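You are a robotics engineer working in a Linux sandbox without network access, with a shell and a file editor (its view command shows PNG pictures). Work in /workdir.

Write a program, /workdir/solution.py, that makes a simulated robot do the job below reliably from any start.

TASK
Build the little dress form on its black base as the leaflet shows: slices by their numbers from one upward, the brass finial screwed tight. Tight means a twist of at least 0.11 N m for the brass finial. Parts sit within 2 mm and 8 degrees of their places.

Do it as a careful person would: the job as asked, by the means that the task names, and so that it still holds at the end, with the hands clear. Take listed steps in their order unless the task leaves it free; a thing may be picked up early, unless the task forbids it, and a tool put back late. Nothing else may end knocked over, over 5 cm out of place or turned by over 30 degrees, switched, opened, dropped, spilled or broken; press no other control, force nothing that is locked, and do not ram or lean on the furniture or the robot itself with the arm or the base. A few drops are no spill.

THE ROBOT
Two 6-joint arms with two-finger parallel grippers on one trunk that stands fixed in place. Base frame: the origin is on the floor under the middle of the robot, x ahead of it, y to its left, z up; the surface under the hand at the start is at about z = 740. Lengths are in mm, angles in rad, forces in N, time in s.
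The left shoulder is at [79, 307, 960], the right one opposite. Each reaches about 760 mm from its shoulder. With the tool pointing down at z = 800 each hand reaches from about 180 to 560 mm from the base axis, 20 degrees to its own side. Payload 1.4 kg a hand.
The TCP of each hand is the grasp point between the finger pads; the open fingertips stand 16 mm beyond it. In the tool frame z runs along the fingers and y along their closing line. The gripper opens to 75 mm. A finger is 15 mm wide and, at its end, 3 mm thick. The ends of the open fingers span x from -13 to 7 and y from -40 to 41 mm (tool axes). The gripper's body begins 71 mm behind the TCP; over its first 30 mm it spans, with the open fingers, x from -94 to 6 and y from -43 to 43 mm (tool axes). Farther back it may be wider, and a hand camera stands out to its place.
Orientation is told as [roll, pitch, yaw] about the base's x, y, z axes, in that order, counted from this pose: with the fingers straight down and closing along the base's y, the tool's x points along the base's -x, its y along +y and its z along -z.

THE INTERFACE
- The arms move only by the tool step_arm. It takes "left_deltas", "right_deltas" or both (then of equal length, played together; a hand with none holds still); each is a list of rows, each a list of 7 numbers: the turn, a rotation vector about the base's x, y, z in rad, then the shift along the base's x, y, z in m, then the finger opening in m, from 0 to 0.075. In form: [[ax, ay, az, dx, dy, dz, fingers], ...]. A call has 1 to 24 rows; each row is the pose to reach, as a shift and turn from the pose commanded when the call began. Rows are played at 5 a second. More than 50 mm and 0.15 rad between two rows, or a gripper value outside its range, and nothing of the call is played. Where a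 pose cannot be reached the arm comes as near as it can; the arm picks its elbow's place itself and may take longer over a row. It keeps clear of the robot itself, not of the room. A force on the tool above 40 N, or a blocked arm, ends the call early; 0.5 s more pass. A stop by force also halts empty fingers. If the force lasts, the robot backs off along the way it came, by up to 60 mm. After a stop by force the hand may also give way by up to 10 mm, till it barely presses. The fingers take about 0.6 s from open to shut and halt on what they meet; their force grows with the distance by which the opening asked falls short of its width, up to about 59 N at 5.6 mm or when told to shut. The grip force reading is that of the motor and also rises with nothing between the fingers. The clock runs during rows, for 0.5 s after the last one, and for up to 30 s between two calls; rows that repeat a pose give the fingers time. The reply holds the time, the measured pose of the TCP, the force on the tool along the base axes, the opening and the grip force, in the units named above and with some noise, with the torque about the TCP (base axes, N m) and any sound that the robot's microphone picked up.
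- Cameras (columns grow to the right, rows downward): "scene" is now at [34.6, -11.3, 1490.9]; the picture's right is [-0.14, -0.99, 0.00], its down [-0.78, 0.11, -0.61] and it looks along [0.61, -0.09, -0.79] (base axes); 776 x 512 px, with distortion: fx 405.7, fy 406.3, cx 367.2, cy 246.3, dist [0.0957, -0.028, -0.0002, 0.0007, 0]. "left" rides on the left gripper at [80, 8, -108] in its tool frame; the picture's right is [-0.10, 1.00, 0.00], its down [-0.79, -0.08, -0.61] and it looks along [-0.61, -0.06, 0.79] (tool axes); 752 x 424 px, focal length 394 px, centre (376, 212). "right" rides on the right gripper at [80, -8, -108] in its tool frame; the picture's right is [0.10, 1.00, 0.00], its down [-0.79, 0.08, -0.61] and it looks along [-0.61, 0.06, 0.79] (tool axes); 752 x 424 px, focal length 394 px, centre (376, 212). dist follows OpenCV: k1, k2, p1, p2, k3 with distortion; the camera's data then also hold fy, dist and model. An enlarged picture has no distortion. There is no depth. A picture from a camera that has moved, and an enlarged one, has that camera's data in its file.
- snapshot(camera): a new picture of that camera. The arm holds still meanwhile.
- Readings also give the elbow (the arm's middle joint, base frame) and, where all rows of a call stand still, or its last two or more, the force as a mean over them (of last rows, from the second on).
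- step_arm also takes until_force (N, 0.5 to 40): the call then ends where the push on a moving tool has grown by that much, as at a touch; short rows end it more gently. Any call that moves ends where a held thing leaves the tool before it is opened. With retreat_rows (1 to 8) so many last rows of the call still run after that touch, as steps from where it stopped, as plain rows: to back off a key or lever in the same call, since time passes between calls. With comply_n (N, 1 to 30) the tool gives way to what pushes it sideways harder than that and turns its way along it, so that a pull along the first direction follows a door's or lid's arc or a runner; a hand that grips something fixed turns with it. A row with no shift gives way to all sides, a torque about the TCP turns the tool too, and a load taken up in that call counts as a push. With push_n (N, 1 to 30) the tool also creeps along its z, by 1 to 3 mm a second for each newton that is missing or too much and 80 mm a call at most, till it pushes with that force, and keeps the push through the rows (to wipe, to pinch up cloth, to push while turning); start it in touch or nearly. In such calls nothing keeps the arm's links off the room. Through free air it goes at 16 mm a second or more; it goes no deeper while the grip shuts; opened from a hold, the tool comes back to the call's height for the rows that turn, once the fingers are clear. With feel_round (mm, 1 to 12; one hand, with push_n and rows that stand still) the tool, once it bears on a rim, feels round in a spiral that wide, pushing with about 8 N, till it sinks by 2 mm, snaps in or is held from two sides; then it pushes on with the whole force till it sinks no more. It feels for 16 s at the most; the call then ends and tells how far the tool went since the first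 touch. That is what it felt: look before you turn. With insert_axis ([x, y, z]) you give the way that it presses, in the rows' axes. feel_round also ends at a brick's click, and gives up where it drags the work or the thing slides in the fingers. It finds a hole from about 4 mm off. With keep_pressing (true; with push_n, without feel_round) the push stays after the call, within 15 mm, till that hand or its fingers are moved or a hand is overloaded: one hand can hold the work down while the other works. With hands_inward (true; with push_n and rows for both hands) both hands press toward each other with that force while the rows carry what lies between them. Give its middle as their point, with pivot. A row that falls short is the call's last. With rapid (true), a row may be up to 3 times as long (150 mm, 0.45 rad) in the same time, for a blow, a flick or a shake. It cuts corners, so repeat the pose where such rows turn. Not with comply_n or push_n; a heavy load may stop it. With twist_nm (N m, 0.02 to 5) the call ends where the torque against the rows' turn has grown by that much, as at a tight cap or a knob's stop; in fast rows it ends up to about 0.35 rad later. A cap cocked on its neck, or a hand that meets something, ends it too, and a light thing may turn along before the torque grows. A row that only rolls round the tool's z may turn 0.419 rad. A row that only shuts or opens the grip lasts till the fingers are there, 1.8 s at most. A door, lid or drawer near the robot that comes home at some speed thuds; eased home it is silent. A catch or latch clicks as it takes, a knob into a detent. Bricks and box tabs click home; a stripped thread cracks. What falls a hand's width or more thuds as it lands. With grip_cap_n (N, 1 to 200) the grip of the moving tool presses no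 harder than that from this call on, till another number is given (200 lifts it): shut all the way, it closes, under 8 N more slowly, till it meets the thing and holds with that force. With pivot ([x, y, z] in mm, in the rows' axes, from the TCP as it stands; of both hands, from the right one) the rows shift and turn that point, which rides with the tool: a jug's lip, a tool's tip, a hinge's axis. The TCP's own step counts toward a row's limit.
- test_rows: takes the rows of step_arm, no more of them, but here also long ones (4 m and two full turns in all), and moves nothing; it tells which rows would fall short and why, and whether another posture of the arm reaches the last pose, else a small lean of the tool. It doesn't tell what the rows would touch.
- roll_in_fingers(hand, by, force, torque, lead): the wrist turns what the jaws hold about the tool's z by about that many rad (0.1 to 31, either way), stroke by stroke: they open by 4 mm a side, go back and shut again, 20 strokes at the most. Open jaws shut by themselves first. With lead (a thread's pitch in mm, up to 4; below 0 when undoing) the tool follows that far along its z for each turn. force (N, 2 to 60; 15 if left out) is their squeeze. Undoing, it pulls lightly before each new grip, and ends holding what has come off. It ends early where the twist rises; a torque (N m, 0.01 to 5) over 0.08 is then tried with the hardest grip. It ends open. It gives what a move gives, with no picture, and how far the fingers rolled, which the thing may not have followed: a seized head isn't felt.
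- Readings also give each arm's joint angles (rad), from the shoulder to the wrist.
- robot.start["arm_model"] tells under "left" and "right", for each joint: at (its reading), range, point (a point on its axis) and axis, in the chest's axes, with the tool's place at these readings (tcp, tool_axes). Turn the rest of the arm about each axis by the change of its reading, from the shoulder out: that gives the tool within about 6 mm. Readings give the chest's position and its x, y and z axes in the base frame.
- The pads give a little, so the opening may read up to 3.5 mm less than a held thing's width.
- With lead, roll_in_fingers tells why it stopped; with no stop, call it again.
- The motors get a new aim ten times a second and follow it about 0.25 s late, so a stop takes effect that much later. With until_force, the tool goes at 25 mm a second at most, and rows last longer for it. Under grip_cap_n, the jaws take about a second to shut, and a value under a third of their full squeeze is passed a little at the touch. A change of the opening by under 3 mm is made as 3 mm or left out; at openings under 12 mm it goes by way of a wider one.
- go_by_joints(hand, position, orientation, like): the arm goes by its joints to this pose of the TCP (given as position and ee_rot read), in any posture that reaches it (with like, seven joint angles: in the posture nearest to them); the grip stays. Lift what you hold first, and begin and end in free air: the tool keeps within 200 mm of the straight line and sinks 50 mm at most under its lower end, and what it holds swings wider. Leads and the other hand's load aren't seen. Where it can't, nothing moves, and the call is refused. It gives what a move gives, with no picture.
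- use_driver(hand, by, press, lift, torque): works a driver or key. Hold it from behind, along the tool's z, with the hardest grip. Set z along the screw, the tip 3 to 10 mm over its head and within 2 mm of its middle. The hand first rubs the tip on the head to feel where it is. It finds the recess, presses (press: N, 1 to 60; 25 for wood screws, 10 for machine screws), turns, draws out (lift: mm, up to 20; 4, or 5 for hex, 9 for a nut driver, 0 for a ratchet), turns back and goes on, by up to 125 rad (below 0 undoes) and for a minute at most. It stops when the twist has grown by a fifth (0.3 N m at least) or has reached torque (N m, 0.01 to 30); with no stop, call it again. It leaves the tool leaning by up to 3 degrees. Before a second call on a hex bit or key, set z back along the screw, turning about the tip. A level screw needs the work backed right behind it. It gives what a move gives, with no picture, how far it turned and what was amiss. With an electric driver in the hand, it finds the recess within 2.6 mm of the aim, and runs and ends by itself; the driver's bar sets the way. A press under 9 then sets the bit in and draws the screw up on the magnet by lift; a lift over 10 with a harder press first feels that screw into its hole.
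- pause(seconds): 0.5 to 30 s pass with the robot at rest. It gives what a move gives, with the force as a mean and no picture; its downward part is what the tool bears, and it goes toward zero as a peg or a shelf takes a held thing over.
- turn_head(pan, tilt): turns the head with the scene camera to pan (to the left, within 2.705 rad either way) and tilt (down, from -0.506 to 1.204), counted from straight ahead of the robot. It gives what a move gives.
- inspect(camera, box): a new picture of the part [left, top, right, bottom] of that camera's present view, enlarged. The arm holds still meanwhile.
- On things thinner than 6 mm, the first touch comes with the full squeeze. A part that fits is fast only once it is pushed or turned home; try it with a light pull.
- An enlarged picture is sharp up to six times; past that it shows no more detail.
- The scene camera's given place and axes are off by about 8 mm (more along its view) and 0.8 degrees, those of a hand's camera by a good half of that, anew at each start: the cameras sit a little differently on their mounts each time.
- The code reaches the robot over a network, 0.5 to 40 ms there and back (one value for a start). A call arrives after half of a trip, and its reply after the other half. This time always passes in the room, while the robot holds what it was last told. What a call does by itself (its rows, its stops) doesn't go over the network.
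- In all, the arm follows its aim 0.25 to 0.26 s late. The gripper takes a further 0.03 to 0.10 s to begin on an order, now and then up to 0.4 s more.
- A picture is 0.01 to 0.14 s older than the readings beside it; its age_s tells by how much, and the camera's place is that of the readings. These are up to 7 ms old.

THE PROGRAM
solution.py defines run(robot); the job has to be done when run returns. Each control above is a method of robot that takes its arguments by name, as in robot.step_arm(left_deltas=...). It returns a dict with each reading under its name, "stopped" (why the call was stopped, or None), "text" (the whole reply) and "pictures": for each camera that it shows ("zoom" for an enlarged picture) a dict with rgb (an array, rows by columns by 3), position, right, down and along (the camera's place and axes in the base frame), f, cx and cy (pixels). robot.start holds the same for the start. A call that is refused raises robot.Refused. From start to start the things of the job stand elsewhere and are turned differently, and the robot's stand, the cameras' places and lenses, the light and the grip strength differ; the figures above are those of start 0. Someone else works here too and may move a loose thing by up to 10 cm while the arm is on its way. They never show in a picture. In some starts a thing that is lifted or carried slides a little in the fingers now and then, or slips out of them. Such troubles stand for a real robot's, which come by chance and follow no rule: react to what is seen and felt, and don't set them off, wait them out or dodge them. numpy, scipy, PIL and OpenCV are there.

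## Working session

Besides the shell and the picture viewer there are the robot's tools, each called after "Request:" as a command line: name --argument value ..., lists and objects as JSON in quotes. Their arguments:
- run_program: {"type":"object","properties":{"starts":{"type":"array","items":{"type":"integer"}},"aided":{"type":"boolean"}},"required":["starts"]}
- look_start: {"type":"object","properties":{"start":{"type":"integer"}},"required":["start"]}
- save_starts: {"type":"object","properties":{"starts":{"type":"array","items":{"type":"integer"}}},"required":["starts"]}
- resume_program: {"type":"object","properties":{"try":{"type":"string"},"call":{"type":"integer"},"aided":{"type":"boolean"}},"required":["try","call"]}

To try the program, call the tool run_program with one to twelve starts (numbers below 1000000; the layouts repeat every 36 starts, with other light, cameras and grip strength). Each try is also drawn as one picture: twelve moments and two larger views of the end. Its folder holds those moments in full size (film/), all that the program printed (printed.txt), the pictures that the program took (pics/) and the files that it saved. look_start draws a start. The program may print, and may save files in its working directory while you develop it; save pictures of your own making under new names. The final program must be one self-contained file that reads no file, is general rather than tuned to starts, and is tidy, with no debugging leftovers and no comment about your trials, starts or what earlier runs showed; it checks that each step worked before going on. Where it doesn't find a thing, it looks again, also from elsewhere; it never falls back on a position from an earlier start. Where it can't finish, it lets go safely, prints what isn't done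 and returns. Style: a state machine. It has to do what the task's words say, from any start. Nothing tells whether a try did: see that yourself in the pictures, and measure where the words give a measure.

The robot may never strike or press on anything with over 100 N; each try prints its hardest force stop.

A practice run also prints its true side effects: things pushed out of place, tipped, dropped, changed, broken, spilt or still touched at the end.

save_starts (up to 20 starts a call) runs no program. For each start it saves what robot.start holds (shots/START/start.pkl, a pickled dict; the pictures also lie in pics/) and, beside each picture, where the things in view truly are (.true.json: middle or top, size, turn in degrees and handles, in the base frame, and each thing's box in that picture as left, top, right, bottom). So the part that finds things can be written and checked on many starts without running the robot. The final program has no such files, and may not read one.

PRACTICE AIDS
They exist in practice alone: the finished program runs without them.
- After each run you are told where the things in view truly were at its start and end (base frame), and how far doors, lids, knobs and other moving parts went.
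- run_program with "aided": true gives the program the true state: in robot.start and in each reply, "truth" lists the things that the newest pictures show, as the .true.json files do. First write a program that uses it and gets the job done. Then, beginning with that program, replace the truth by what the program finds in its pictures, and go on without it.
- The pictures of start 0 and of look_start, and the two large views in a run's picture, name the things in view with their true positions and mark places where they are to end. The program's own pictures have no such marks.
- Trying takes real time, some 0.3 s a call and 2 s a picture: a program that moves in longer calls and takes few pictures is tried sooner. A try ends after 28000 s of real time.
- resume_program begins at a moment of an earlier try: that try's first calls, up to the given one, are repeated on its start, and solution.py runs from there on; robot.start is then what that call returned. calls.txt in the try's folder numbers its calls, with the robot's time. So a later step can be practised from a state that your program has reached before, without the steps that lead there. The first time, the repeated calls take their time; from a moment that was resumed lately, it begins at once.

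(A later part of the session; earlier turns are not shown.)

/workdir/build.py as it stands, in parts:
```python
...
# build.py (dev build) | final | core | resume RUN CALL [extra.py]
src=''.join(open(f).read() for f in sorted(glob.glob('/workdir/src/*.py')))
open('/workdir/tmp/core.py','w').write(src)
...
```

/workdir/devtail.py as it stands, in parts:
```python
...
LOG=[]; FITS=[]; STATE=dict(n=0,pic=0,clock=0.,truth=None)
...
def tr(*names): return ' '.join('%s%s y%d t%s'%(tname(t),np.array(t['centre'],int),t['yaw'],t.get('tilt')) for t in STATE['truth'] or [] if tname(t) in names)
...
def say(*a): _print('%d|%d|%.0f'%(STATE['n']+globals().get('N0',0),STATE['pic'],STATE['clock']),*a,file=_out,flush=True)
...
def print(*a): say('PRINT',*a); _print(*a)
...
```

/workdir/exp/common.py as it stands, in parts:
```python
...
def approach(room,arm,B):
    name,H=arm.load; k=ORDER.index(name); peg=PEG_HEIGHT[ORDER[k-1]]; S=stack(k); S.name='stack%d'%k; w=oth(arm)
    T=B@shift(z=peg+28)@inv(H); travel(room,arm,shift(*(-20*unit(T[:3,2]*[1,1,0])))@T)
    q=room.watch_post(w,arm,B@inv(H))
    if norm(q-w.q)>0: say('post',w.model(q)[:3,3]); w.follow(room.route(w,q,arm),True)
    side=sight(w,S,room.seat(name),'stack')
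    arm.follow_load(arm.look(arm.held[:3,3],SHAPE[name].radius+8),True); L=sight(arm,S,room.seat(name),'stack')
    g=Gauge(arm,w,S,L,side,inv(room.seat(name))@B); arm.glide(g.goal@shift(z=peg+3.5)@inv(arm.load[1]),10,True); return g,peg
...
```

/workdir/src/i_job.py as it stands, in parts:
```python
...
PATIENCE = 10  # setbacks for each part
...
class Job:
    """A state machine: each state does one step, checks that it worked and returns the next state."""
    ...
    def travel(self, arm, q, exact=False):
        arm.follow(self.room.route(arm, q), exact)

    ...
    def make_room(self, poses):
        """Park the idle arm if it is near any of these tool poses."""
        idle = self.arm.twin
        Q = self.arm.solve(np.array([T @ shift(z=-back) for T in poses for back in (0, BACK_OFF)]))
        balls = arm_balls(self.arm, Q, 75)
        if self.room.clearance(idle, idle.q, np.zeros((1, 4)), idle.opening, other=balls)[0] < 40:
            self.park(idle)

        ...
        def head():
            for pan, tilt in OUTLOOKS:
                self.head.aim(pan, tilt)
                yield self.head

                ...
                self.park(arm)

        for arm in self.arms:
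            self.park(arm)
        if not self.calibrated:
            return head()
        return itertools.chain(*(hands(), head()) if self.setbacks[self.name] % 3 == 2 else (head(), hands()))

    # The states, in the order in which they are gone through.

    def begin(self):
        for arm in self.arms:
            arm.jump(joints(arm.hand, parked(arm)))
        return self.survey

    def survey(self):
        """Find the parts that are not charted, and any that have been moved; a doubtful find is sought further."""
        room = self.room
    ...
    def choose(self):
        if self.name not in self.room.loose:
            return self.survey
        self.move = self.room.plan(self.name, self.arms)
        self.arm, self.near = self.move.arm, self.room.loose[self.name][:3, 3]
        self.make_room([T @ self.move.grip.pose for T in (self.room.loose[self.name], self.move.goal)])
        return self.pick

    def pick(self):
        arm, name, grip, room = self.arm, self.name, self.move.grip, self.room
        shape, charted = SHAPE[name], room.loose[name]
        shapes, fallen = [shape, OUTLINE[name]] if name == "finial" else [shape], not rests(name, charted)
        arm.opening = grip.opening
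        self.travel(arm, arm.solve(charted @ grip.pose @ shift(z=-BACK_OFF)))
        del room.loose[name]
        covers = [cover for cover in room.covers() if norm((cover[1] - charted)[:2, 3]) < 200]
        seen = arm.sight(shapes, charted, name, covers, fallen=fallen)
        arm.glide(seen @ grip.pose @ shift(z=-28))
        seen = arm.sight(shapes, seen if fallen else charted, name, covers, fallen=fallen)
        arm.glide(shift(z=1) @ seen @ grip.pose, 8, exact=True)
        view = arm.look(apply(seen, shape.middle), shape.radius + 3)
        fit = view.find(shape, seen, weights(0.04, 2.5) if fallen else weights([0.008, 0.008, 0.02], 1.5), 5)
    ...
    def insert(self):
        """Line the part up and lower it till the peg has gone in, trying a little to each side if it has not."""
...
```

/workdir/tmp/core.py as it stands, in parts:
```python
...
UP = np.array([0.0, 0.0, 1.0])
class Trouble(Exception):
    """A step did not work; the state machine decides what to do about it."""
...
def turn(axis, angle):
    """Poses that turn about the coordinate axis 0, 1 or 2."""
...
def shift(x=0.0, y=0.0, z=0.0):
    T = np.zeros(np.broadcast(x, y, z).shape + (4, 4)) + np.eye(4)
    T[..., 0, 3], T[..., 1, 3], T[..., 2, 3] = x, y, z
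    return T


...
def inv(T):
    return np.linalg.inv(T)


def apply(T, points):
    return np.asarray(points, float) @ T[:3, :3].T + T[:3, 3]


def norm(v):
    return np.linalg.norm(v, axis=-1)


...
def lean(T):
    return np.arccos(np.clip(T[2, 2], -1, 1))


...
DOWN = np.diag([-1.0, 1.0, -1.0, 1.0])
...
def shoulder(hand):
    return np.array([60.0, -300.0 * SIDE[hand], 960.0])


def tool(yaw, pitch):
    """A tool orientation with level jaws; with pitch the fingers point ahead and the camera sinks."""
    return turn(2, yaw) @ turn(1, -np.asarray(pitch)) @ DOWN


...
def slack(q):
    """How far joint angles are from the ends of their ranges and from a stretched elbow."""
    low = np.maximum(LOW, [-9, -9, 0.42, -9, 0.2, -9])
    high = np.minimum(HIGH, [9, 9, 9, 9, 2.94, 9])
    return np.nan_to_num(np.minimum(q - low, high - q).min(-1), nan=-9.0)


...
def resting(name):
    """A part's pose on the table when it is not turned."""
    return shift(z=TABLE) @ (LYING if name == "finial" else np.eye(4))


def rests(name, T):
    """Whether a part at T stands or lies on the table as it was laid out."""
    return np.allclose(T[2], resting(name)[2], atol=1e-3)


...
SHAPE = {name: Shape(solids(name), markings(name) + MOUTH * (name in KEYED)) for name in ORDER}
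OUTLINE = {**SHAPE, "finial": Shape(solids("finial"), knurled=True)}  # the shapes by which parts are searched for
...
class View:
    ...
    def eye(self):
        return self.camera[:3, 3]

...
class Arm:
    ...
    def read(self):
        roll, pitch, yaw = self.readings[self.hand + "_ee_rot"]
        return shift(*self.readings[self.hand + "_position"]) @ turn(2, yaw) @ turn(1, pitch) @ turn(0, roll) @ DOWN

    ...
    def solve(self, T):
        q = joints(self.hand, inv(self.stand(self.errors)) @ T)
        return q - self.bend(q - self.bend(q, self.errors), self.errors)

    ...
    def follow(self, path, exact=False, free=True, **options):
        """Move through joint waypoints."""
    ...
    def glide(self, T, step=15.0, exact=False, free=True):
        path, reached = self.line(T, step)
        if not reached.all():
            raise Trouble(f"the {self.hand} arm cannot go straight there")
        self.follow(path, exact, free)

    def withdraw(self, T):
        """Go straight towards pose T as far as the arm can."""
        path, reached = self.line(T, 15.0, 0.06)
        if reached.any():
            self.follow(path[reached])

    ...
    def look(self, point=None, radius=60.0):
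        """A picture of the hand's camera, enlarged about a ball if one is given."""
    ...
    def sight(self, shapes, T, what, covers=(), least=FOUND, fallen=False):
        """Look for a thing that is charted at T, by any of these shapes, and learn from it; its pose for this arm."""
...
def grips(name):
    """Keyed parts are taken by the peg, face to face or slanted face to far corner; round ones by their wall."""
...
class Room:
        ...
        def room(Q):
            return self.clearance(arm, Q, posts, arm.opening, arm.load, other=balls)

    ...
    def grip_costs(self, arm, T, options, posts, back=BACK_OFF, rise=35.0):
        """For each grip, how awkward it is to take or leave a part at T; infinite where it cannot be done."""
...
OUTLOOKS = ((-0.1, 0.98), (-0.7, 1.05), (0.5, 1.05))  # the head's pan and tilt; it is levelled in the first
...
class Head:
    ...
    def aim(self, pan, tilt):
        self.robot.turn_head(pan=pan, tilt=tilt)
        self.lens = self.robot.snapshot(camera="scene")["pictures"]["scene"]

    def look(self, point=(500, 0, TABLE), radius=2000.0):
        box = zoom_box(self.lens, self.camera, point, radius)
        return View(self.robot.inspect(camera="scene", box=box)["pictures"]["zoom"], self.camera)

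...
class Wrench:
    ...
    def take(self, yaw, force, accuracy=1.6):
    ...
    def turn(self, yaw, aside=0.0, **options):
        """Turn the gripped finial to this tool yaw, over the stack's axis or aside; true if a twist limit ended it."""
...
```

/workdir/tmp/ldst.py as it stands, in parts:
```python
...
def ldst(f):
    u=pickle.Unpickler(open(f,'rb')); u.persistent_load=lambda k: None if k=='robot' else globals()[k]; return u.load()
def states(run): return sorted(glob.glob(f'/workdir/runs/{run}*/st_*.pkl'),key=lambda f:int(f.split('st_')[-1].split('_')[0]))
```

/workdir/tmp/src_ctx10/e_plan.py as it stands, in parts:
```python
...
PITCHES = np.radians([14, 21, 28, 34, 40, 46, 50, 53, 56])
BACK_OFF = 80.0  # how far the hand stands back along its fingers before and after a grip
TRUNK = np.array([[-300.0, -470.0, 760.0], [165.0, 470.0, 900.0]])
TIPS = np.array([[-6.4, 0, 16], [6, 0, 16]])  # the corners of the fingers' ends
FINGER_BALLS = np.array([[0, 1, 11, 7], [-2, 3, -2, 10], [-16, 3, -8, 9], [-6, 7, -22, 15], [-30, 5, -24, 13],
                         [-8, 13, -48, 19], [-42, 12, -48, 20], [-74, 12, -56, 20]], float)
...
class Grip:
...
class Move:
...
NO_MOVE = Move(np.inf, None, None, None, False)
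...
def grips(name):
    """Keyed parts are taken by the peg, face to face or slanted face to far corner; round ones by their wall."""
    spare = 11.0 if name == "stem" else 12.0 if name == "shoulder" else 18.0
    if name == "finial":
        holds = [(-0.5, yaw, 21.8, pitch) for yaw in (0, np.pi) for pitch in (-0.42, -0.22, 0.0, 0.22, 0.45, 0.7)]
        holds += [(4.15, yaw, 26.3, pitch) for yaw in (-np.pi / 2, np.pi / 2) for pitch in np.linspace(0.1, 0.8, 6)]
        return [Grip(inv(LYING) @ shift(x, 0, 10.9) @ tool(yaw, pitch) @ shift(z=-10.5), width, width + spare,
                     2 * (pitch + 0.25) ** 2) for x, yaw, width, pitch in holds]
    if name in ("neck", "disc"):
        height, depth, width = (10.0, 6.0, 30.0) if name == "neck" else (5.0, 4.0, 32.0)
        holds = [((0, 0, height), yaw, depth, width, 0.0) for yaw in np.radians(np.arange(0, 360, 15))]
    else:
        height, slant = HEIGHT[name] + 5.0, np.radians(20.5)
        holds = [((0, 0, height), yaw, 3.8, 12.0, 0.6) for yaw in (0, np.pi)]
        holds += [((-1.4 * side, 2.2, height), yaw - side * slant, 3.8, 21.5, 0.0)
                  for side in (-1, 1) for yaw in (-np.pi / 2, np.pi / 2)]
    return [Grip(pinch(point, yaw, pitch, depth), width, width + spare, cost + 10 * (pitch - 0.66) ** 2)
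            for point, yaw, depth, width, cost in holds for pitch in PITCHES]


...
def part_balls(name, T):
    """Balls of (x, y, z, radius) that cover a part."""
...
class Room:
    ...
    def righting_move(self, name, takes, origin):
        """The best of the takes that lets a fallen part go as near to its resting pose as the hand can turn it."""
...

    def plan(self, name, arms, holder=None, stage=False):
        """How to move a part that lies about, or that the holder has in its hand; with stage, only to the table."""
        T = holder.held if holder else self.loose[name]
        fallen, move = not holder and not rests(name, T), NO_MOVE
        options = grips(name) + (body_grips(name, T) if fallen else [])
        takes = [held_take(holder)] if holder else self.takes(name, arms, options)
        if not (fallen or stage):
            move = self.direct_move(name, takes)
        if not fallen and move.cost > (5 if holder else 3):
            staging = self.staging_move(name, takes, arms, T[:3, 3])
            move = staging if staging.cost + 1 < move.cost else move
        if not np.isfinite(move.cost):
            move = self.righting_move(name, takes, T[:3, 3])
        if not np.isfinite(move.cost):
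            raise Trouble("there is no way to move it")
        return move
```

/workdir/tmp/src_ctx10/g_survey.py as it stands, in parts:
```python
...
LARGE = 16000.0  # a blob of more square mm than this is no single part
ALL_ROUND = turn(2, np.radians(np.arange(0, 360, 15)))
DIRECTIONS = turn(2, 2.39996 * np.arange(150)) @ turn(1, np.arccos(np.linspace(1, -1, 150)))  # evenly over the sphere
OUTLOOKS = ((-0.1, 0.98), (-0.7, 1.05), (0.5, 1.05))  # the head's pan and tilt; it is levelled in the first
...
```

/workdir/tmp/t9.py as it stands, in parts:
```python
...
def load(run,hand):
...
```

View /workdir/runs/045_start12/film.png

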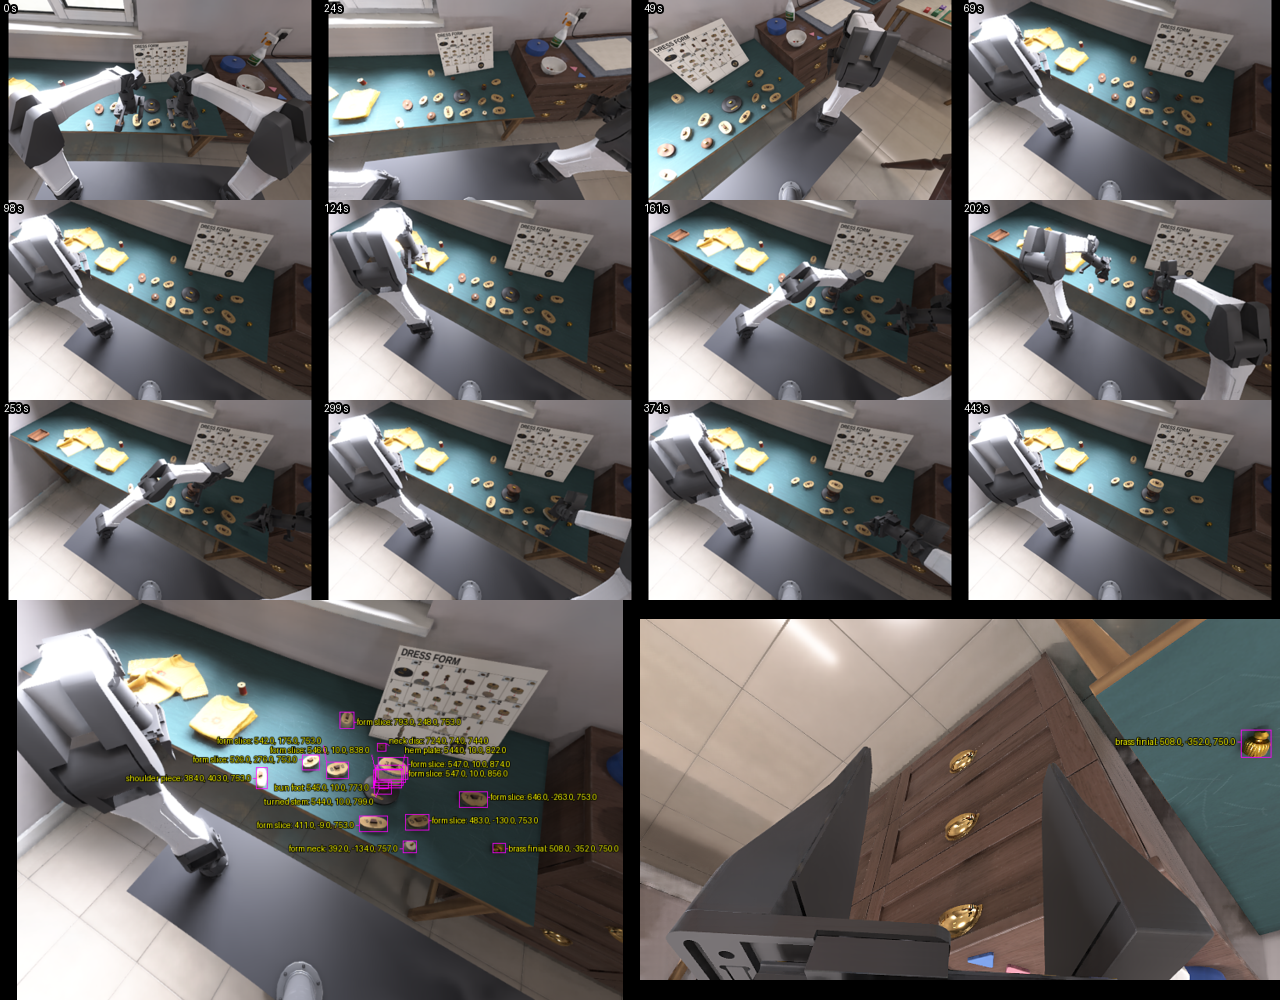

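```bash
cd /workdir && ls runs/045_start12 runs/045_start12/pics | head -30; cat tmp/ldst.py; cat devtail.py | head -150; ls shots
```

```text
runs/045_start12:
calls.txt
film
film.png
pics
printed.txt
solution.py

runs/045_start12/pics:
000_left.json
000_left.png
000_right.json
000_right.png
000_scene.json
000_scene.png
004_scene.json
004_scene.png
005_zoom.json
005_zoom.png
006_zoom.json
006_zoom.png
007_zoom.json
007_zoom.png
008_zoom.json
008_zoom.png
009_zoom.json
009_zoom.png
010_zoom.json
010_zoom.png
012_zoom.json
import pickle,sys,glob,numpy as np
exec(open('/workdir/tmp/core.py').read())
def ldst(f):
    u=pickle.Unpickler(open(f,'rb')); u.persistent_load=lambda k: None if k=='robot' else globals()[k]; return u.load()
def states(run): return sorted(glob.glob(f'/workdir/runs/{run}*/st_*.pkl'),key=lambda f:int(f.split('st_')[-1].split('_')[0]))


# ---- dev tail
import pickle as _pk, time as _tm, traceback as _tb, io as _io
np.set_printoptions(precision=1,suppress=True,linewidth=200)
LOG=[]; FITS=[]; STATE=dict(n=0,pic=0,clock=0.,truth=None)
_SL={(87,56):1,(87,57):2,(86,57):3,(81,54):4,(67,44):5,(70,45):6,(76,53):7,(79,55):8,(87,52):9}
_NM={'bun foot':'foot','turned stem':'stem','hem plate':'hem','shoulder piece':'shoulder','form neck':'neck','neck disc':'disc','brass finial':'finial','form base':'base'}
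def tname(t): return 'slice %d'%_SL.get((int(t['size'][0]),int(t['size'][1])),0) if t['name']=='form slice' else _NM.get(t['name'])
def tr(*names): return ' '.join('%s%s y%d t%s'%(tname(t),np.array(t['centre'],int),t['yaw'],t.get('tilt')) for t in STATE['truth'] or [] if tname(t) in names)
class _Rec:
    def __init__(s,r): s.r=r; s.start=r.start; s.Refused=r.Refused
    def __getattr__(s,name):
        def f(**k):
            r=getattr(s.r,name)(**k); STATE['n']+=1; STATE['clock']=r.get('clock',STATE['clock'])
            for p in r.get('pictures',{}).values(): STATE['pic']+=1; p['pic']=STATE['pic']
            if 'truth' in r and r['truth']: STATE['truth']=r['truth']
            LOG.append(dict(n=STATE['n'],name=name,args=k,r={a:b for a,b in r.items() if a!='pictures'},pics={c:{a:b for a,b in p.items() if a!='rgb'} for c,p in r.get('pictures',{}).items()}))
            for l in r.get('text','').split('\n'):
                if any(w in l for w in ('sound','heard','click','thud','crack','reach','stopped','microph','left the','slip')): say('TEXT',l)
            return r
        return f
_out=open('dev.txt','w')
def say(*a): _print('%d|%d|%.0f'%(STATE['n']+globals().get('N0',0),STATE['pic'],STATE['clock']),*a,file=_out,flush=True)
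_print=print
def print(*a): say('PRINT',*a); _print(*a)
_vi=View.__init__
def _init(s,picture,*a,**k): _vi(s,picture,*a,**k); s.pic=picture.get('pic',0)
View.__init__=_init
def _name(shape): return next((k for k,v in [*SHAPE.items(),*OUTLINE.items(),('top',TOP),('socket',SOCKET)] if v is shape),getattr(shape,'name','fingers'))
def _wrap(fn):
    def g(s,shape,*a,**k):
        STATE['depth']=STATE.get('depth',0)+1
        try: r=fn(s,shape,*a,**k)
        finally: STATE['depth']-=1
        if not STATE['depth'] and not STATE.get('mute'): FITS.append(dict(pic=s.pic,name=_name(shape),pose=r.pose,q=r.quality,info=r.information,length=r.length,camera=s.camera,f=s.f,c=s.centre,px=s.outline(shape,r.pose)[1].astype(np.float32),covers=[(_name(c),T) for c,T in s.covers],width=STATE.get('width'),args=a))
        return r
    return g
View.fit=_wrap(View.fit); View.find=_wrap(View.find)
_fg=fingers
def fingers(w): STATE['width']=w; return _fg(w)
_st=stack
def stack(n): s=_st(n); s.name='stack%d'%n; return s
def _after(cls,name,log):
    fn=getattr(cls,name)
    def g(s,*a,**k):
        n=len(FITS); c=STATE['n']
        try: r=fn(s,*a,**k)
        except Exception: say(' x',name,*['%.0f'%(100*f['q']) for f in FITS[n:]]); raise
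        t=log(s,r,FITS[n:],*a)
        if t: say(' '+name,*['%.0f'%(100*f['q']) for f in FITS[n:]],*t)
        return r
    setattr(cls,name,g)
def _d(e): return np.degrees(e[:3]),e[3:]
_after(Arm,'sight',lambda s,r,F,sh,T,w,*a:(s.hand[0],w,*_d(gap(max(F,key=lambda f:f['q'])['pose'],T))))
_after(Arm,'find_fingers',lambda s,r,F:(r,s.mount[:3,3]))
_after(Arm,'grip',lambda s,r,F,*a:(s.width,*a,*[f['q'].__round__(2) for f in FITS[-1:]]))
_fl=Arm.follow_load
def _follow(s,v,loose=False):
    H=s.load[1]; n=len(FITS); _fl(s,v,loose); d=gap(inv(H)@s.load[1],np.eye(4))
    if loose or norm(d[3:])>1 or norm(d[:3])>.03: say(' inhand',*['%.0f'%(100*f['q']) for f in FITS[n:]],*_d(d))
Arm.follow_load=_follow
_after(Gauge,'measure',lambda s,r,F:(*_d(r),'dv',(s.arm.held-F[-3]['pose'])[:3,3]-(F[-1]['pose']-F[-2]['pose'])[:3,3]) if len(F)>3 else ('down',r[3:]))
_after(Gauge,'sink',lambda s,r,F,h,*a:('STUCK',h,r) if r>h+3 else 0)
_rl=Gauge.released
def _released(s,n):
    for e in _rl(s,n): say(' released %.0f'%(100*FITS[-1]['q']),*_d(e),tr(n)); yield e
Gauge.released=_released
_after(Wrench,'measure',lambda s,r,F:('yaw %.0f'%np.degrees(s.yaw),s.top[:3,3],'tw %.0f rise %.2f'%(np.degrees(heading(s.top))+90,s.rise),tr('finial','neck')))
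_after(Wrench,'turn',lambda s,r,F,*y:(r,'yaw %.0f'%np.degrees(s.yaw),s.arm.readings[s.arm.hand+'_wrist_force'],s.arm.readings[s.arm.hand+'_torque']) if r else 0)
def _offsets():
    T={tname(t):t for t in STATE['truth'] or []}; out=[]
    for k in ORDER:
        if k not in T: continue
        t=T[k]; P=SHAPE[k].points; m=(P.min(0)+P.max(0))/2; y=np.radians(t['yaw']); c=np.array(t['centre'][:2])-(turn(2,y)[:2,:2]@m[:2])
        out.append('%s%s:%.0f,%.0f,%d'%(k[0],k[-1],*c%100,t['yaw']+90))
    return out[-9::2]
_after(Head,'posture',lambda s,r,F,*a:('mis %.2f'%misfit(r),'tw',np.degrees(r[[2,4,6,8,9],0]).round().astype(int),'w',r[4,1:],'t',r[-1,1:],*_offsets()))
_after(Head,'crown',lambda s,r,F,room:('%.0f'%np.degrees(gap(r[1],room.base)[2]),) if gap(r[1],room.base)[2]<-.8 else 0)
_se=search
def search(eye,*a):
    STATE['mute']=1
    try: r=_se(eye,*a)
    finally: STATE['mute']=0
    say(' search',getattr(eye,'hand','head'),*['%s%s:%.0f'%(f.name[0],f.name[-1],100*f.score)+(str(f.pose[:2,3].round()) if len(r)<5 else '') for f in r]); return r
class _P(_pk.Pickler):
    def persistent_id(s,o):
        if isinstance(o,_Rec): return 'robot'
        if isinstance(o,type) and globals().get(o.__name__) is o: return o.__name__
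def _dump(job,state):
    for x in [job.head]+job.arms: x.lens=dict(x.lens,rgb=np.zeros(x.lens['rgb'].shape[:2]+(0,)))
    for k in ('pictures','truth'): job.arms[0].readings.pop(k,0)
    with open('st_%d_%s_%s.pkl'%(STATE['n']+globals().get('N0',0),job.name.replace(' ',''),state),'wb') as f: _P(f).dump(job)
def _state(name):
    fn=getattr(Job,name)
    def g(s):
        if name in ('choose','carry','thread','engage','screw','tighten','straighten','recover','calibrate','find_key'): _dump(s,name)
        if name in ('pick','put_down','carry'): m=s.move; say('==' if name=='pick' else '--',name,s.name,s.arm.hand,np.degrees([heading(m.grip.pose@DOWN),lean(m.grip.pose@DOWN)]).round(),m.final,'%.1f'%m.cost,'tilt %.0f'%np.degrees(lean(m.goal)),(s.room.loose[s.name] if name=='pick' else m.goal)[:2,3].round())
        elif name not in ('choose','replan','insert','seat','check'): say('--',name)
        try: return fn(s)
        except Exception as e:
            if not isinstance(e,Trouble): say(_tb.format_exc()[-600:])
            raise
    setattr(Job,name,g)
for _n in 'begin survey calibrate choose pick find_key replan stage put_down carry insert seat check offer thread engage screw tighten straighten finish recover give_up'.split():
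    if hasattr(Job,_n): _state(_n)
_run=run
def run(robot):
    t=_tm.time(); robot=_Rec(robot)
    try:
        if 'RESUME' in globals():
            u=_pk.Unpickler(open(RESUME,'rb')); u.persistent_load=lambda k: robot if k=='robot' else globals()[k]; job=u.load()
            globals().get('patch',lambda j:0)(job); job.run(getattr(job,globals().get('FROM') or RESUME[:-4].split('/')[-1].split('_',3)[3]))
        else: _run(robot)
    except Exception: say(_tb.format_exc()); print('CRASH',_tb.format_exc()[-700:])
    finally: _pk.dump((LOG,FITS),open('log.pkl','wb')); say('real',round(_tm.time()-t),'cpu',round(_tm.process_time()))
0
1
10
11
2
3
4
5
6
7
8
9
```

```bash
cd /workdir; ls exp; cat > tmp/reach.py <<'E'
exec(open('/workdir/tmp/ldst.py').read())
import json,re
job=ldst(states('044_start1')[2]); room=job.room
arm=[a for a in job.arms if a.hand=='left'][0]; arm.errors=np.zeros(16)
posts=np.array([[0,2000,1,0.]])
for name in ('foot','stem','hem','slice 4','shoulder','neck','disc','finial'):
    out=[]
    for yaw in range(0,181,15):
        best=0
        for d in range(760,560,-5):
            T=shift(60+d,300,0)@turn(2,np.radians(yaw))@resting(name)
            if np.isfinite(room.grip_costs(arm,T,grips(name),posts)).any(): best=d;break
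        out.append(best)
    print(name,out)
E
python3 tmp/reach.py
```

```text
common.py
drop.py
drop2.py
e1.py
e10.py
e2.py
e3.py
e4.py
e5.py
e6.py
e7.py
e8.py
e9.py
j1.py
old.py
only.py
resc.py
rock.py
scr.py
st.py
w1.py
foot [710, 705, 690, 695, 710, 715, 705, 715, 710, 695, 690, 705, 710]
stem [710, 705, 685, 695, 710, 715, 705, 715, 710, 695, 685, 705, 710]
hem [710, 705, 690, 695, 710, 715, 705, 715, 710, 695, 690, 705, 710]
slice 4 [710, 705, 690, 695, 710, 715, 705, 715, 710, 695, 690, 705, 710]
shoulder [710, 705, 690, 695, 710, 715, 705, 715, 710, 695, 690, 705, 710]
neck [690, 690, 690, 690, 690, 690, 690, 690, 690, 690, 690, 690, 690]
disc [695, 695, 695, 695, 695, 695, 695, 695, 695, 695, 695, 695, 695]
finial [655, 650, 640, 630, 655, 670, 680, 675, 660, 635, 640, 650, 655]
```

```bash
cd /workdir && python3 - <<'E'
import json,glob,numpy as np
for s in range(12):
    seen={}
    for f in glob.glob(f'shots/{s}/pics/*.true.json'):
        d=json.load(open(f))
        d=d if isinstance(d,list) else d.get('things',d)
        for t in d:
            if any(k in t['name'] for k in ('slice','foot','stem','hem','shoulder','neck','finial')): seen[(t['name'],tuple(t['centre']))]=1
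    L=sorted(((min(np.hypot(c[0]-60,c[1]-300),np.hypot(c[0]-60,c[1]+300)),n,c[:2]) for n,c in seen),reverse=True)
    print(s,len(L),[(int(d),n[:9],c) for d,n,c in L[:3]],int(L[-1][0]))
E
```

```text
0 16 [(660, 'form slic', (707.0, -431.0)), (657, 'hem plate', (651.0, -12.0)), (585, 'turned st', (620.0, -130.0))] 315
1 16 [(577, 'hem plate', (609.0, -120.0)), (529, 'brass fin', (582.0, -391.0)), (490, 'form slic', (550.0, 315.0))] 288
2 16 [(614, 'form slic', (637.0, 90.0)), (594, 'hem plate', (648.0, 212.0)), (571, 'turned st', (592.0, -92.0))] 250
3 16 [(681, 'hem plate', (682.0, -22.0)), (638, 'form slic', (698.0, -265.0)), (631, 'turned st', (678.0, -170.0))] 356
4 16 [(613, 'form slic', (628.0, -68.0)), (552, 'hem plate', (564.0, 74.0)), (550, 'form slic', (610.0, 280.0))] 192
5 16 [(662, 'turned st', (658.0, -15.0)), (612, 'form slic', (647.0, 125.0)), (583, 'form neck', (615.0, -479.0))] 311
6 15 [(609, 'turned st', (669.0, -296.0)), (607, 'form slic', (618.0, -60.0)), (573, 'form slic', (599.0, 104.0))] 296
7 15 [(559, 'form slic', (599.0, 151.0)), (517, 'form slic', (506.0, 37.0)), (496, 'brass fin', (522.0, -481.0))] 207
8 16 [(630, 'hem plate', (615.0, -1.0)), (560, 'neck disc', (586.0, 105.0)), (515, 'turned st', (558.0, -167.0))] 237
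9 16 [(644, 'form slic', (641.0, -21.0)), (566, 'form slic', (606.0, -149.0)), (561, 'form slic', (591.0, -483.0))] 261
10 16 [(569, 'hem plate', (593.0, -100.0)), (552, 'form slic', (607.0, 223.0)), (515, 'form slic', (570.0, -224.0))] 214
11 16 [(579, 'form slic', (588.0, 60.0)), (547, 'bun foot', (537.0, -32.0)), (534, 'turned st', (587.0, -208.0))] 267
```

```bash
cd /workdir && cat tmp/ed.py && cat exp/only.py && python3 - <<'E'
import sys
sys.path.insert(0,'tmp')
def rep(f,a,b):
    p='/workdir/src/'+f; s=open(p).read(); assert s.count(a)==1,(f,a,s.count(a)); open(p,'w').write(s.replace(a,b))
rep('e_plan.py','''BACK_OFF = 80.0  # how far the hand stands back along its fingers before and after a grip
''','''FLATTER = np.radians([60, 63, 66, 69])  # for these the camera has no room over the table in a grip on a low part
BACK_OFF = 80.0  # how far the hand stands back along its fingers before and after a grip
PRESS = 20.0  # how far below a part's top the fingertips are sent to bear on it with a few newtons
''')
rep('e_plan.py','''            for point, yaw, depth, width, cost in holds for pitch in PITCHES]
''','''            for point, yaw, depth, width, cost in holds for pitch in [*PITCHES, *FLATTER[:3 * (name == "stem")]]]


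def presses(name, T, yaw):
    """The shut fingers laid over the top of a part at T, rolled so that the camera is off the table."""
    points, found = apply(T, SHAPE[name].points), []
    top = points[points[:, 2] > points[:, 2].max() - 0.3].mean(0)
    for pitch, roll, ahead in itertools.product([*PITCHES[3::2], *FLATTER], (-1.05, 1.05), (12, 8, 4, 0)):
        at = tool(yaw, pitch) @ turn(2, roll)
        tip = apply(at, [6, -3 * np.sign(at[2, 1]), 16])
        at = shift(*top + [ahead * np.cos(yaw), ahead * np.sin(yaw), 0] - tip) @ at
        found.append(Grip(inv(T) @ at, 0.0, 0.0, pitch - ahead / 8))
    return found
''')
rep('e_plan.py','''    def plan(self, name, arms, holder=None, stage=False):
''','''    def dragging_move(self, name, arms):
        """The best way to draw a part over the table to a place where it is easier to take."""
        T, posts, moves = self.loose[name], self.posts([name]), [NO_MOVE]
        balls = part_balls(name, T)
        for arm in arms:
            outward = (T[:3, 3] - shoulder(arm.hand))[:2]
            options = presses(name, T, np.arctan2(outward[1], outward[0]))
            reaching = self.grip_costs(arm, shift(z=-PRESS / 3) @ T, options, posts)
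            for way in (ALL_ROUND[:, None, :2, 0] * [[45], [70], [95]]).reshape(-1, 2):
                passed = balls[:, :2] + np.linspace(way / 5, way, 5)[:, None]
                room = (norm(passed[..., None, :] - posts[:, :2]) - posts[:, 2]).min((1, 2)) - balls[0, 3]
                if room.min() > 3 and norm(self.spots - T[:2, 3] - way).min() < 40 and np.isfinite(reaching.min()):
                    i, goal = reaching.argmin(), shift(*way) @ T
                    cost = (reaching[i] + self.grip_costs(arm, shift(z=-PRESS / 3) @ goal, [options[i]], posts)[0]
                            + abs(norm(outward + way) - 450) / 40 + max(40 - room[-1], 0) / 20)
                    moves.append(Move(cost, arm, options[i], goal, False))
        return min(moves, key=lambda move: move.cost)

    def plan(self, name, arms, holder=None, stage=False):
''')
rep('e_plan.py','''            move = self.righting_move(name, takes, T[:3, 3])
        if not np.isfinite(move.cost):
''','''            move = self.righting_move(name, takes, T[:3, 3])
        if not (holder or np.isfinite(move.cost)):
            move = self.dragging_move(name, arms)
        if not np.isfinite(move.cost):
''')
rep('e_plan.py','''FINGER_BALLS = np.array(''','''ALL_ROUND = turn(2, np.radians(np.arange(0, 360, 15)))
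FINGER_BALLS = np.array(''')
rep('g_survey.py','''ALL_ROUND = turn(2, np.radians(np.arange(0, 360, 15)))
''','')
rep('i_job.py','''        return self.pick

    def pick(self):
        arm, name, grip, room = self.arm, self.name, self.move.grip, self.room
        shape, charted = SHAPE[name], room.loose[name]
        shapes, fallen = [shape, OUTLINE[name]] if name == "finial" else [shape], not rests(name, charted)
        arm.opening = grip.opening
        self.travel(arm, arm.solve(charted @ grip.pose @ shift(z=-BACK_OFF)))
        del room.loose[name]
        covers = [cover for cover in room.covers() if norm((cover[1] - charted)[:2, 3]) < 200]
        seen = arm.sight(shapes, charted, name, covers, fallen=fallen)
        arm.glide(seen @ grip.pose @ shift(z=-28))
        seen = arm.sight(shapes, seen if fallen else charted, name, covers, fallen=fallen)
        arm.glide(shift(z=1) @ seen @ grip.pose, 8, exact=True)
''','''        return self.pick if self.move.grip.opening else self.drag

    def drag(self):
        """Draw a part that no grip reaches over the table, with the fingertips pressed on its top."""
        arm, name, grip, shape = self.arm, self.name, self.move.grip, SHAPE[self.name]
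        way = self.move.goal[:3, 3] - self.near
        seen = self.approach()
        arm.glide(shift(z=8) @ seen @ grip.pose, 8, exact=True)
        corners = [8 * UP, -PRESS * UP, way - PRESS * UP, way + 30 * UP]
        steps = np.concatenate([np.linspace(a, b, int(norm(b - a) / 5) + 2)[1:] for a, b in zip(corners, corners[1:])])
        path = arm.solve(shift(*steps.T) @ seen @ grip.pose)
        if slack(path).min() < -0.1:
            raise Trouble("the fingers do not get to it")
        self.near = self.move.goal[:3, 3]
        arm.follow(path)
        arm.withdraw(arm.pose @ shift(z=-45))
        self.setbacks[name] += 1
        return self.survey if self.setbacks[name] <= PATIENCE else self.give_up

    def pick(self):
        arm, name, grip, shape = self.arm, self.name, self.move.grip, SHAPE[self.name]
        fallen = not rests(name, self.room.loose[name])
        seen = self.approach()
        arm.glide(shift(z=1) @ seen @ grip.pose, 8, exact=True)
''')
rep('i_job.py','''    # The states, in the order in which they are gone through.
''','''    def approach(self):
        """Bring the fingers close to the next part, looking at it on the way; returns its pose as the arm knows it."""
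        arm, name, grip, room = self.arm, self.name, self.move.grip, self.room
        shape, charted = SHAPE[name], room.loose[name]
        shapes, fallen = [shape, OUTLINE[name]] if name == "finial" else [shape], not rests(name, charted)
        arm.opening = grip.opening
        self.travel(arm, arm.solve(charted @ grip.pose @ shift(z=-BACK_OFF)))
        del room.loose[name]
        covers = [cover for cover in room.covers() if norm((cover[1] - charted)[:2, 3]) < 200]
        seen = arm.sight(shapes, charted, name, covers, fallen=fallen)
        arm.glide(seen @ grip.pose @ shift(z=-28))
        return arm.sight(shapes, seen if fallen else charted, name, covers, fallen=fallen)

    # The states, in the order in which they are gone through.
''')
E
python3 build.py core; cat > tmp/reach2.py <<'E'
exec(open('/workdir/tmp/ldst.py').read())
import time
job=ldst(states('044_start3')[2]); room=job.room
for a in job.arms: a.errors=np.zeros(16)
print(room.spots.min(0),room.spots.max(0))
keep=dict(room.loose)
for name in ('foot','stem','hem','slice 4','shoulder','neck','disc','finial'):
    out=[]
    for d in (690,710,725,735,745,755):
        room.loose={name:shift(60+d,250,0)@turn(2,np.radians(30))@resting(name)}
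        t=time.time(); m=room.dragging_move(name,job.arms)
        if m.arm:
            at=room.loose[name]@m.grip.pose
            out.append('%d: p%.0f c%.1f/%.1f %s'%(d,np.degrees(lean(at@DOWN)),m.grip.cost-lean(at@DOWN),m.cost,(m.goal-room.loose[name])[:2,3].round()))
        else: out.append('%d: -'%d)
    print(name,*out,'%.1fs'%(time.time()-t),sep=' | ')
E
python3 tmp/reach2.py; python3 tmp/reach.py | head -2
```

```text
def sub(f,a,b):
    s=open(f).read(); assert s.count(a)==1,(f,a[:60],s.count(a)); open(f,'w').write(s.replace(a,b))
def between(f,a,b,new):
    s=open(f).read(); assert s.count(a)==1,(f,a,s.count(a)); i=s.index(a); j=s.index(b,i+1); open(f,'w').write(s[:i]+new+s[j:])
_rs=rescue
def rescue2(job): job.nears={'slice 4':job.room.loose['slice 4'][:3,3]}; _rs(job)
Job.rescue=rescue2
[ 420. -430.] [870. 440.]
foot | 690: p53 c-1.5/2.5 [-95.   0.] | 710: p60 c-1.5/3.3 [-95.   0.] | 725: p66 c-1.5/3.9 [-95.   0.] | 735: p69 c-1.5/5.0 [-95.   0.] | 745: p69 c-0.5/7.4 [-95.   0.] | 755: - | 0.0s
stem | 690: p53 c-1.5/2.5 [-95.   0.] | 710: p60 c-1.5/3.3 [-95.   0.] | 725: p66 c-1.5/3.9 [-95.   0.] | 735: p69 c-1.5/4.5 [-95.   0.] | 745: p69 c-1.0/6.3 [-95.   0.] | 755: - | 0.0s
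hem | 690: p53 c-1.5/2.5 [-95.   0.] | 710: p60 c-1.5/3.3 [-95.   0.] | 725: p66 c-1.5/4.5 [-95.   0.] | 735: p69 c-1.5/5.9 [-95.   0.] | 745: p69 c-0.5/8.3 [-95.   0.] | 755: - | 0.0s
slice 4 | 690: p53 c-1.5/2.5 [-95.   0.] | 710: p60 c-1.5/3.3 [-95.   0.] | 725: p66 c-1.5/4.0 [-95.   0.] | 735: p69 c-1.5/5.2 [-95.   0.] | 745: p69 c-0.5/7.6 [-95.   0.] | 755: - | 0.0s
shoulder | 690: p53 c-1.5/2.5 [-95.   0.] | 710: p60 c-1.5/3.3 [-95.   0.] | 725: p66 c-1.5/4.0 [-95.   0.] | 735: p69 c-1.5/5.2 [-95.   0.] | 745: p69 c-0.5/7.6 [-95.   0.] | 755: - | 0.0s
neck | 690: p53 c-1.5/2.5 [-95.   0.] | 710: p60 c-1.5/3.3 [-95.   0.] | 725: p69 c-1.5/4.0 [-95.   0.] | 735: p69 c-1.5/4.6 [-95.   0.] | 745: p69 c-0.5/7.0 [-95.   0.] | 755: - | 0.0s
disc | 690: p53 c-1.5/4.3 [-95.   0.] | 710: p60 c-1.5/5.7 [-95.   0.] | 725: p63 c-1.5/7.2 [-95.   0.] | 735: p63 c0.0/10.2 [-95.   0.] | 745: p69 c0.0/22.7 [-95.   0.] | 755: - | 0.0s
finial | 690: p53 c-1.5/2.3 [-95.   0.] | 710: p60 c-1.5/3.2 [-95.   0.] | 725: p66 c-1.5/4.4 [-95.   0.] | 735: p69 c-1.5/5.8 [-95.   0.] | 745: p69 c-0.5/8.2 [-95.   0.] | 755: - | 0.0s
foot [710, 705, 690, 695, 710, 715, 705, 715, 710, 695, 690, 705, 710]
stem [730, 725, 705, 715, 730, 735, 720, 735, 730, 715, 705, 725, 730]
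```

```bash
cd /workdir && python3 - <<'E'
import sys
sys.path.insert(0,'tmp'); from ed import *
sub('src/i_job.py','        if slack(path).min() < -0.1:\n','        if np.isnan(path).any():\n')
sub('devtail.py',"'begin survey calibrate choose pick find_key","'begin survey calibrate choose drag pick find_key")
sub('devtail.py',"if name in ('pick','put_down','carry'): m=s.move; say('==' if name=='pick' else '--'","if name in ('pick','put_down','carry','drag'): m=s.move; say('==' if name in ('pick','drag') else '--'")
E
cat > exp/drag.py <<'E'

TODO=['slice 4','disc','slice 7','hem','foot','shoulder','neck','finial','stem']
_name0=Job.name
Job.name=property(lambda s: TODO[0] if s.calibrated and TODO else _name0.fget(s))
def _choose(s):
    if not TODO: return None
    s.head.aim(*OUTLOOKS[0]); say('before',tr(s.name))
    if s.name not in s.room.loose: TODO.pop(0); return s.choose
    s.move=s.room.dragging_move(s.name,s.arms)
    if not s.move.arm: say('none'); TODO.pop(0); return s.choose
    s.arm,s.near=s.move.arm,s.room.loose[s.name][:3,3]
    s.make_room([T@s.move.grip.pose for T in (s.room.loose[s.name],s.move.goal)])
    return s.drag
def _survey(s,old=Job.survey):
    if not s.calibrated: return old(s)
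    say('force',[ (l['r'].get(s.arm.hand+'_wrist_force'),l['r'].get(s.arm.hand+'_position')) for l in LOG[-4:]])
    s.arm.look()
    try: old(s)
    except Trouble as e: say(e)
    say('after',tr(s.name),s.room.loose.get(s.name,np.eye(4))[:3,3]); TODO.pop(0); s.near=None
    return s.choose
Job.choose=_choose; Job.survey=_survey
E
python3 build.py exp/drag.py
```

```text
(no output)
```

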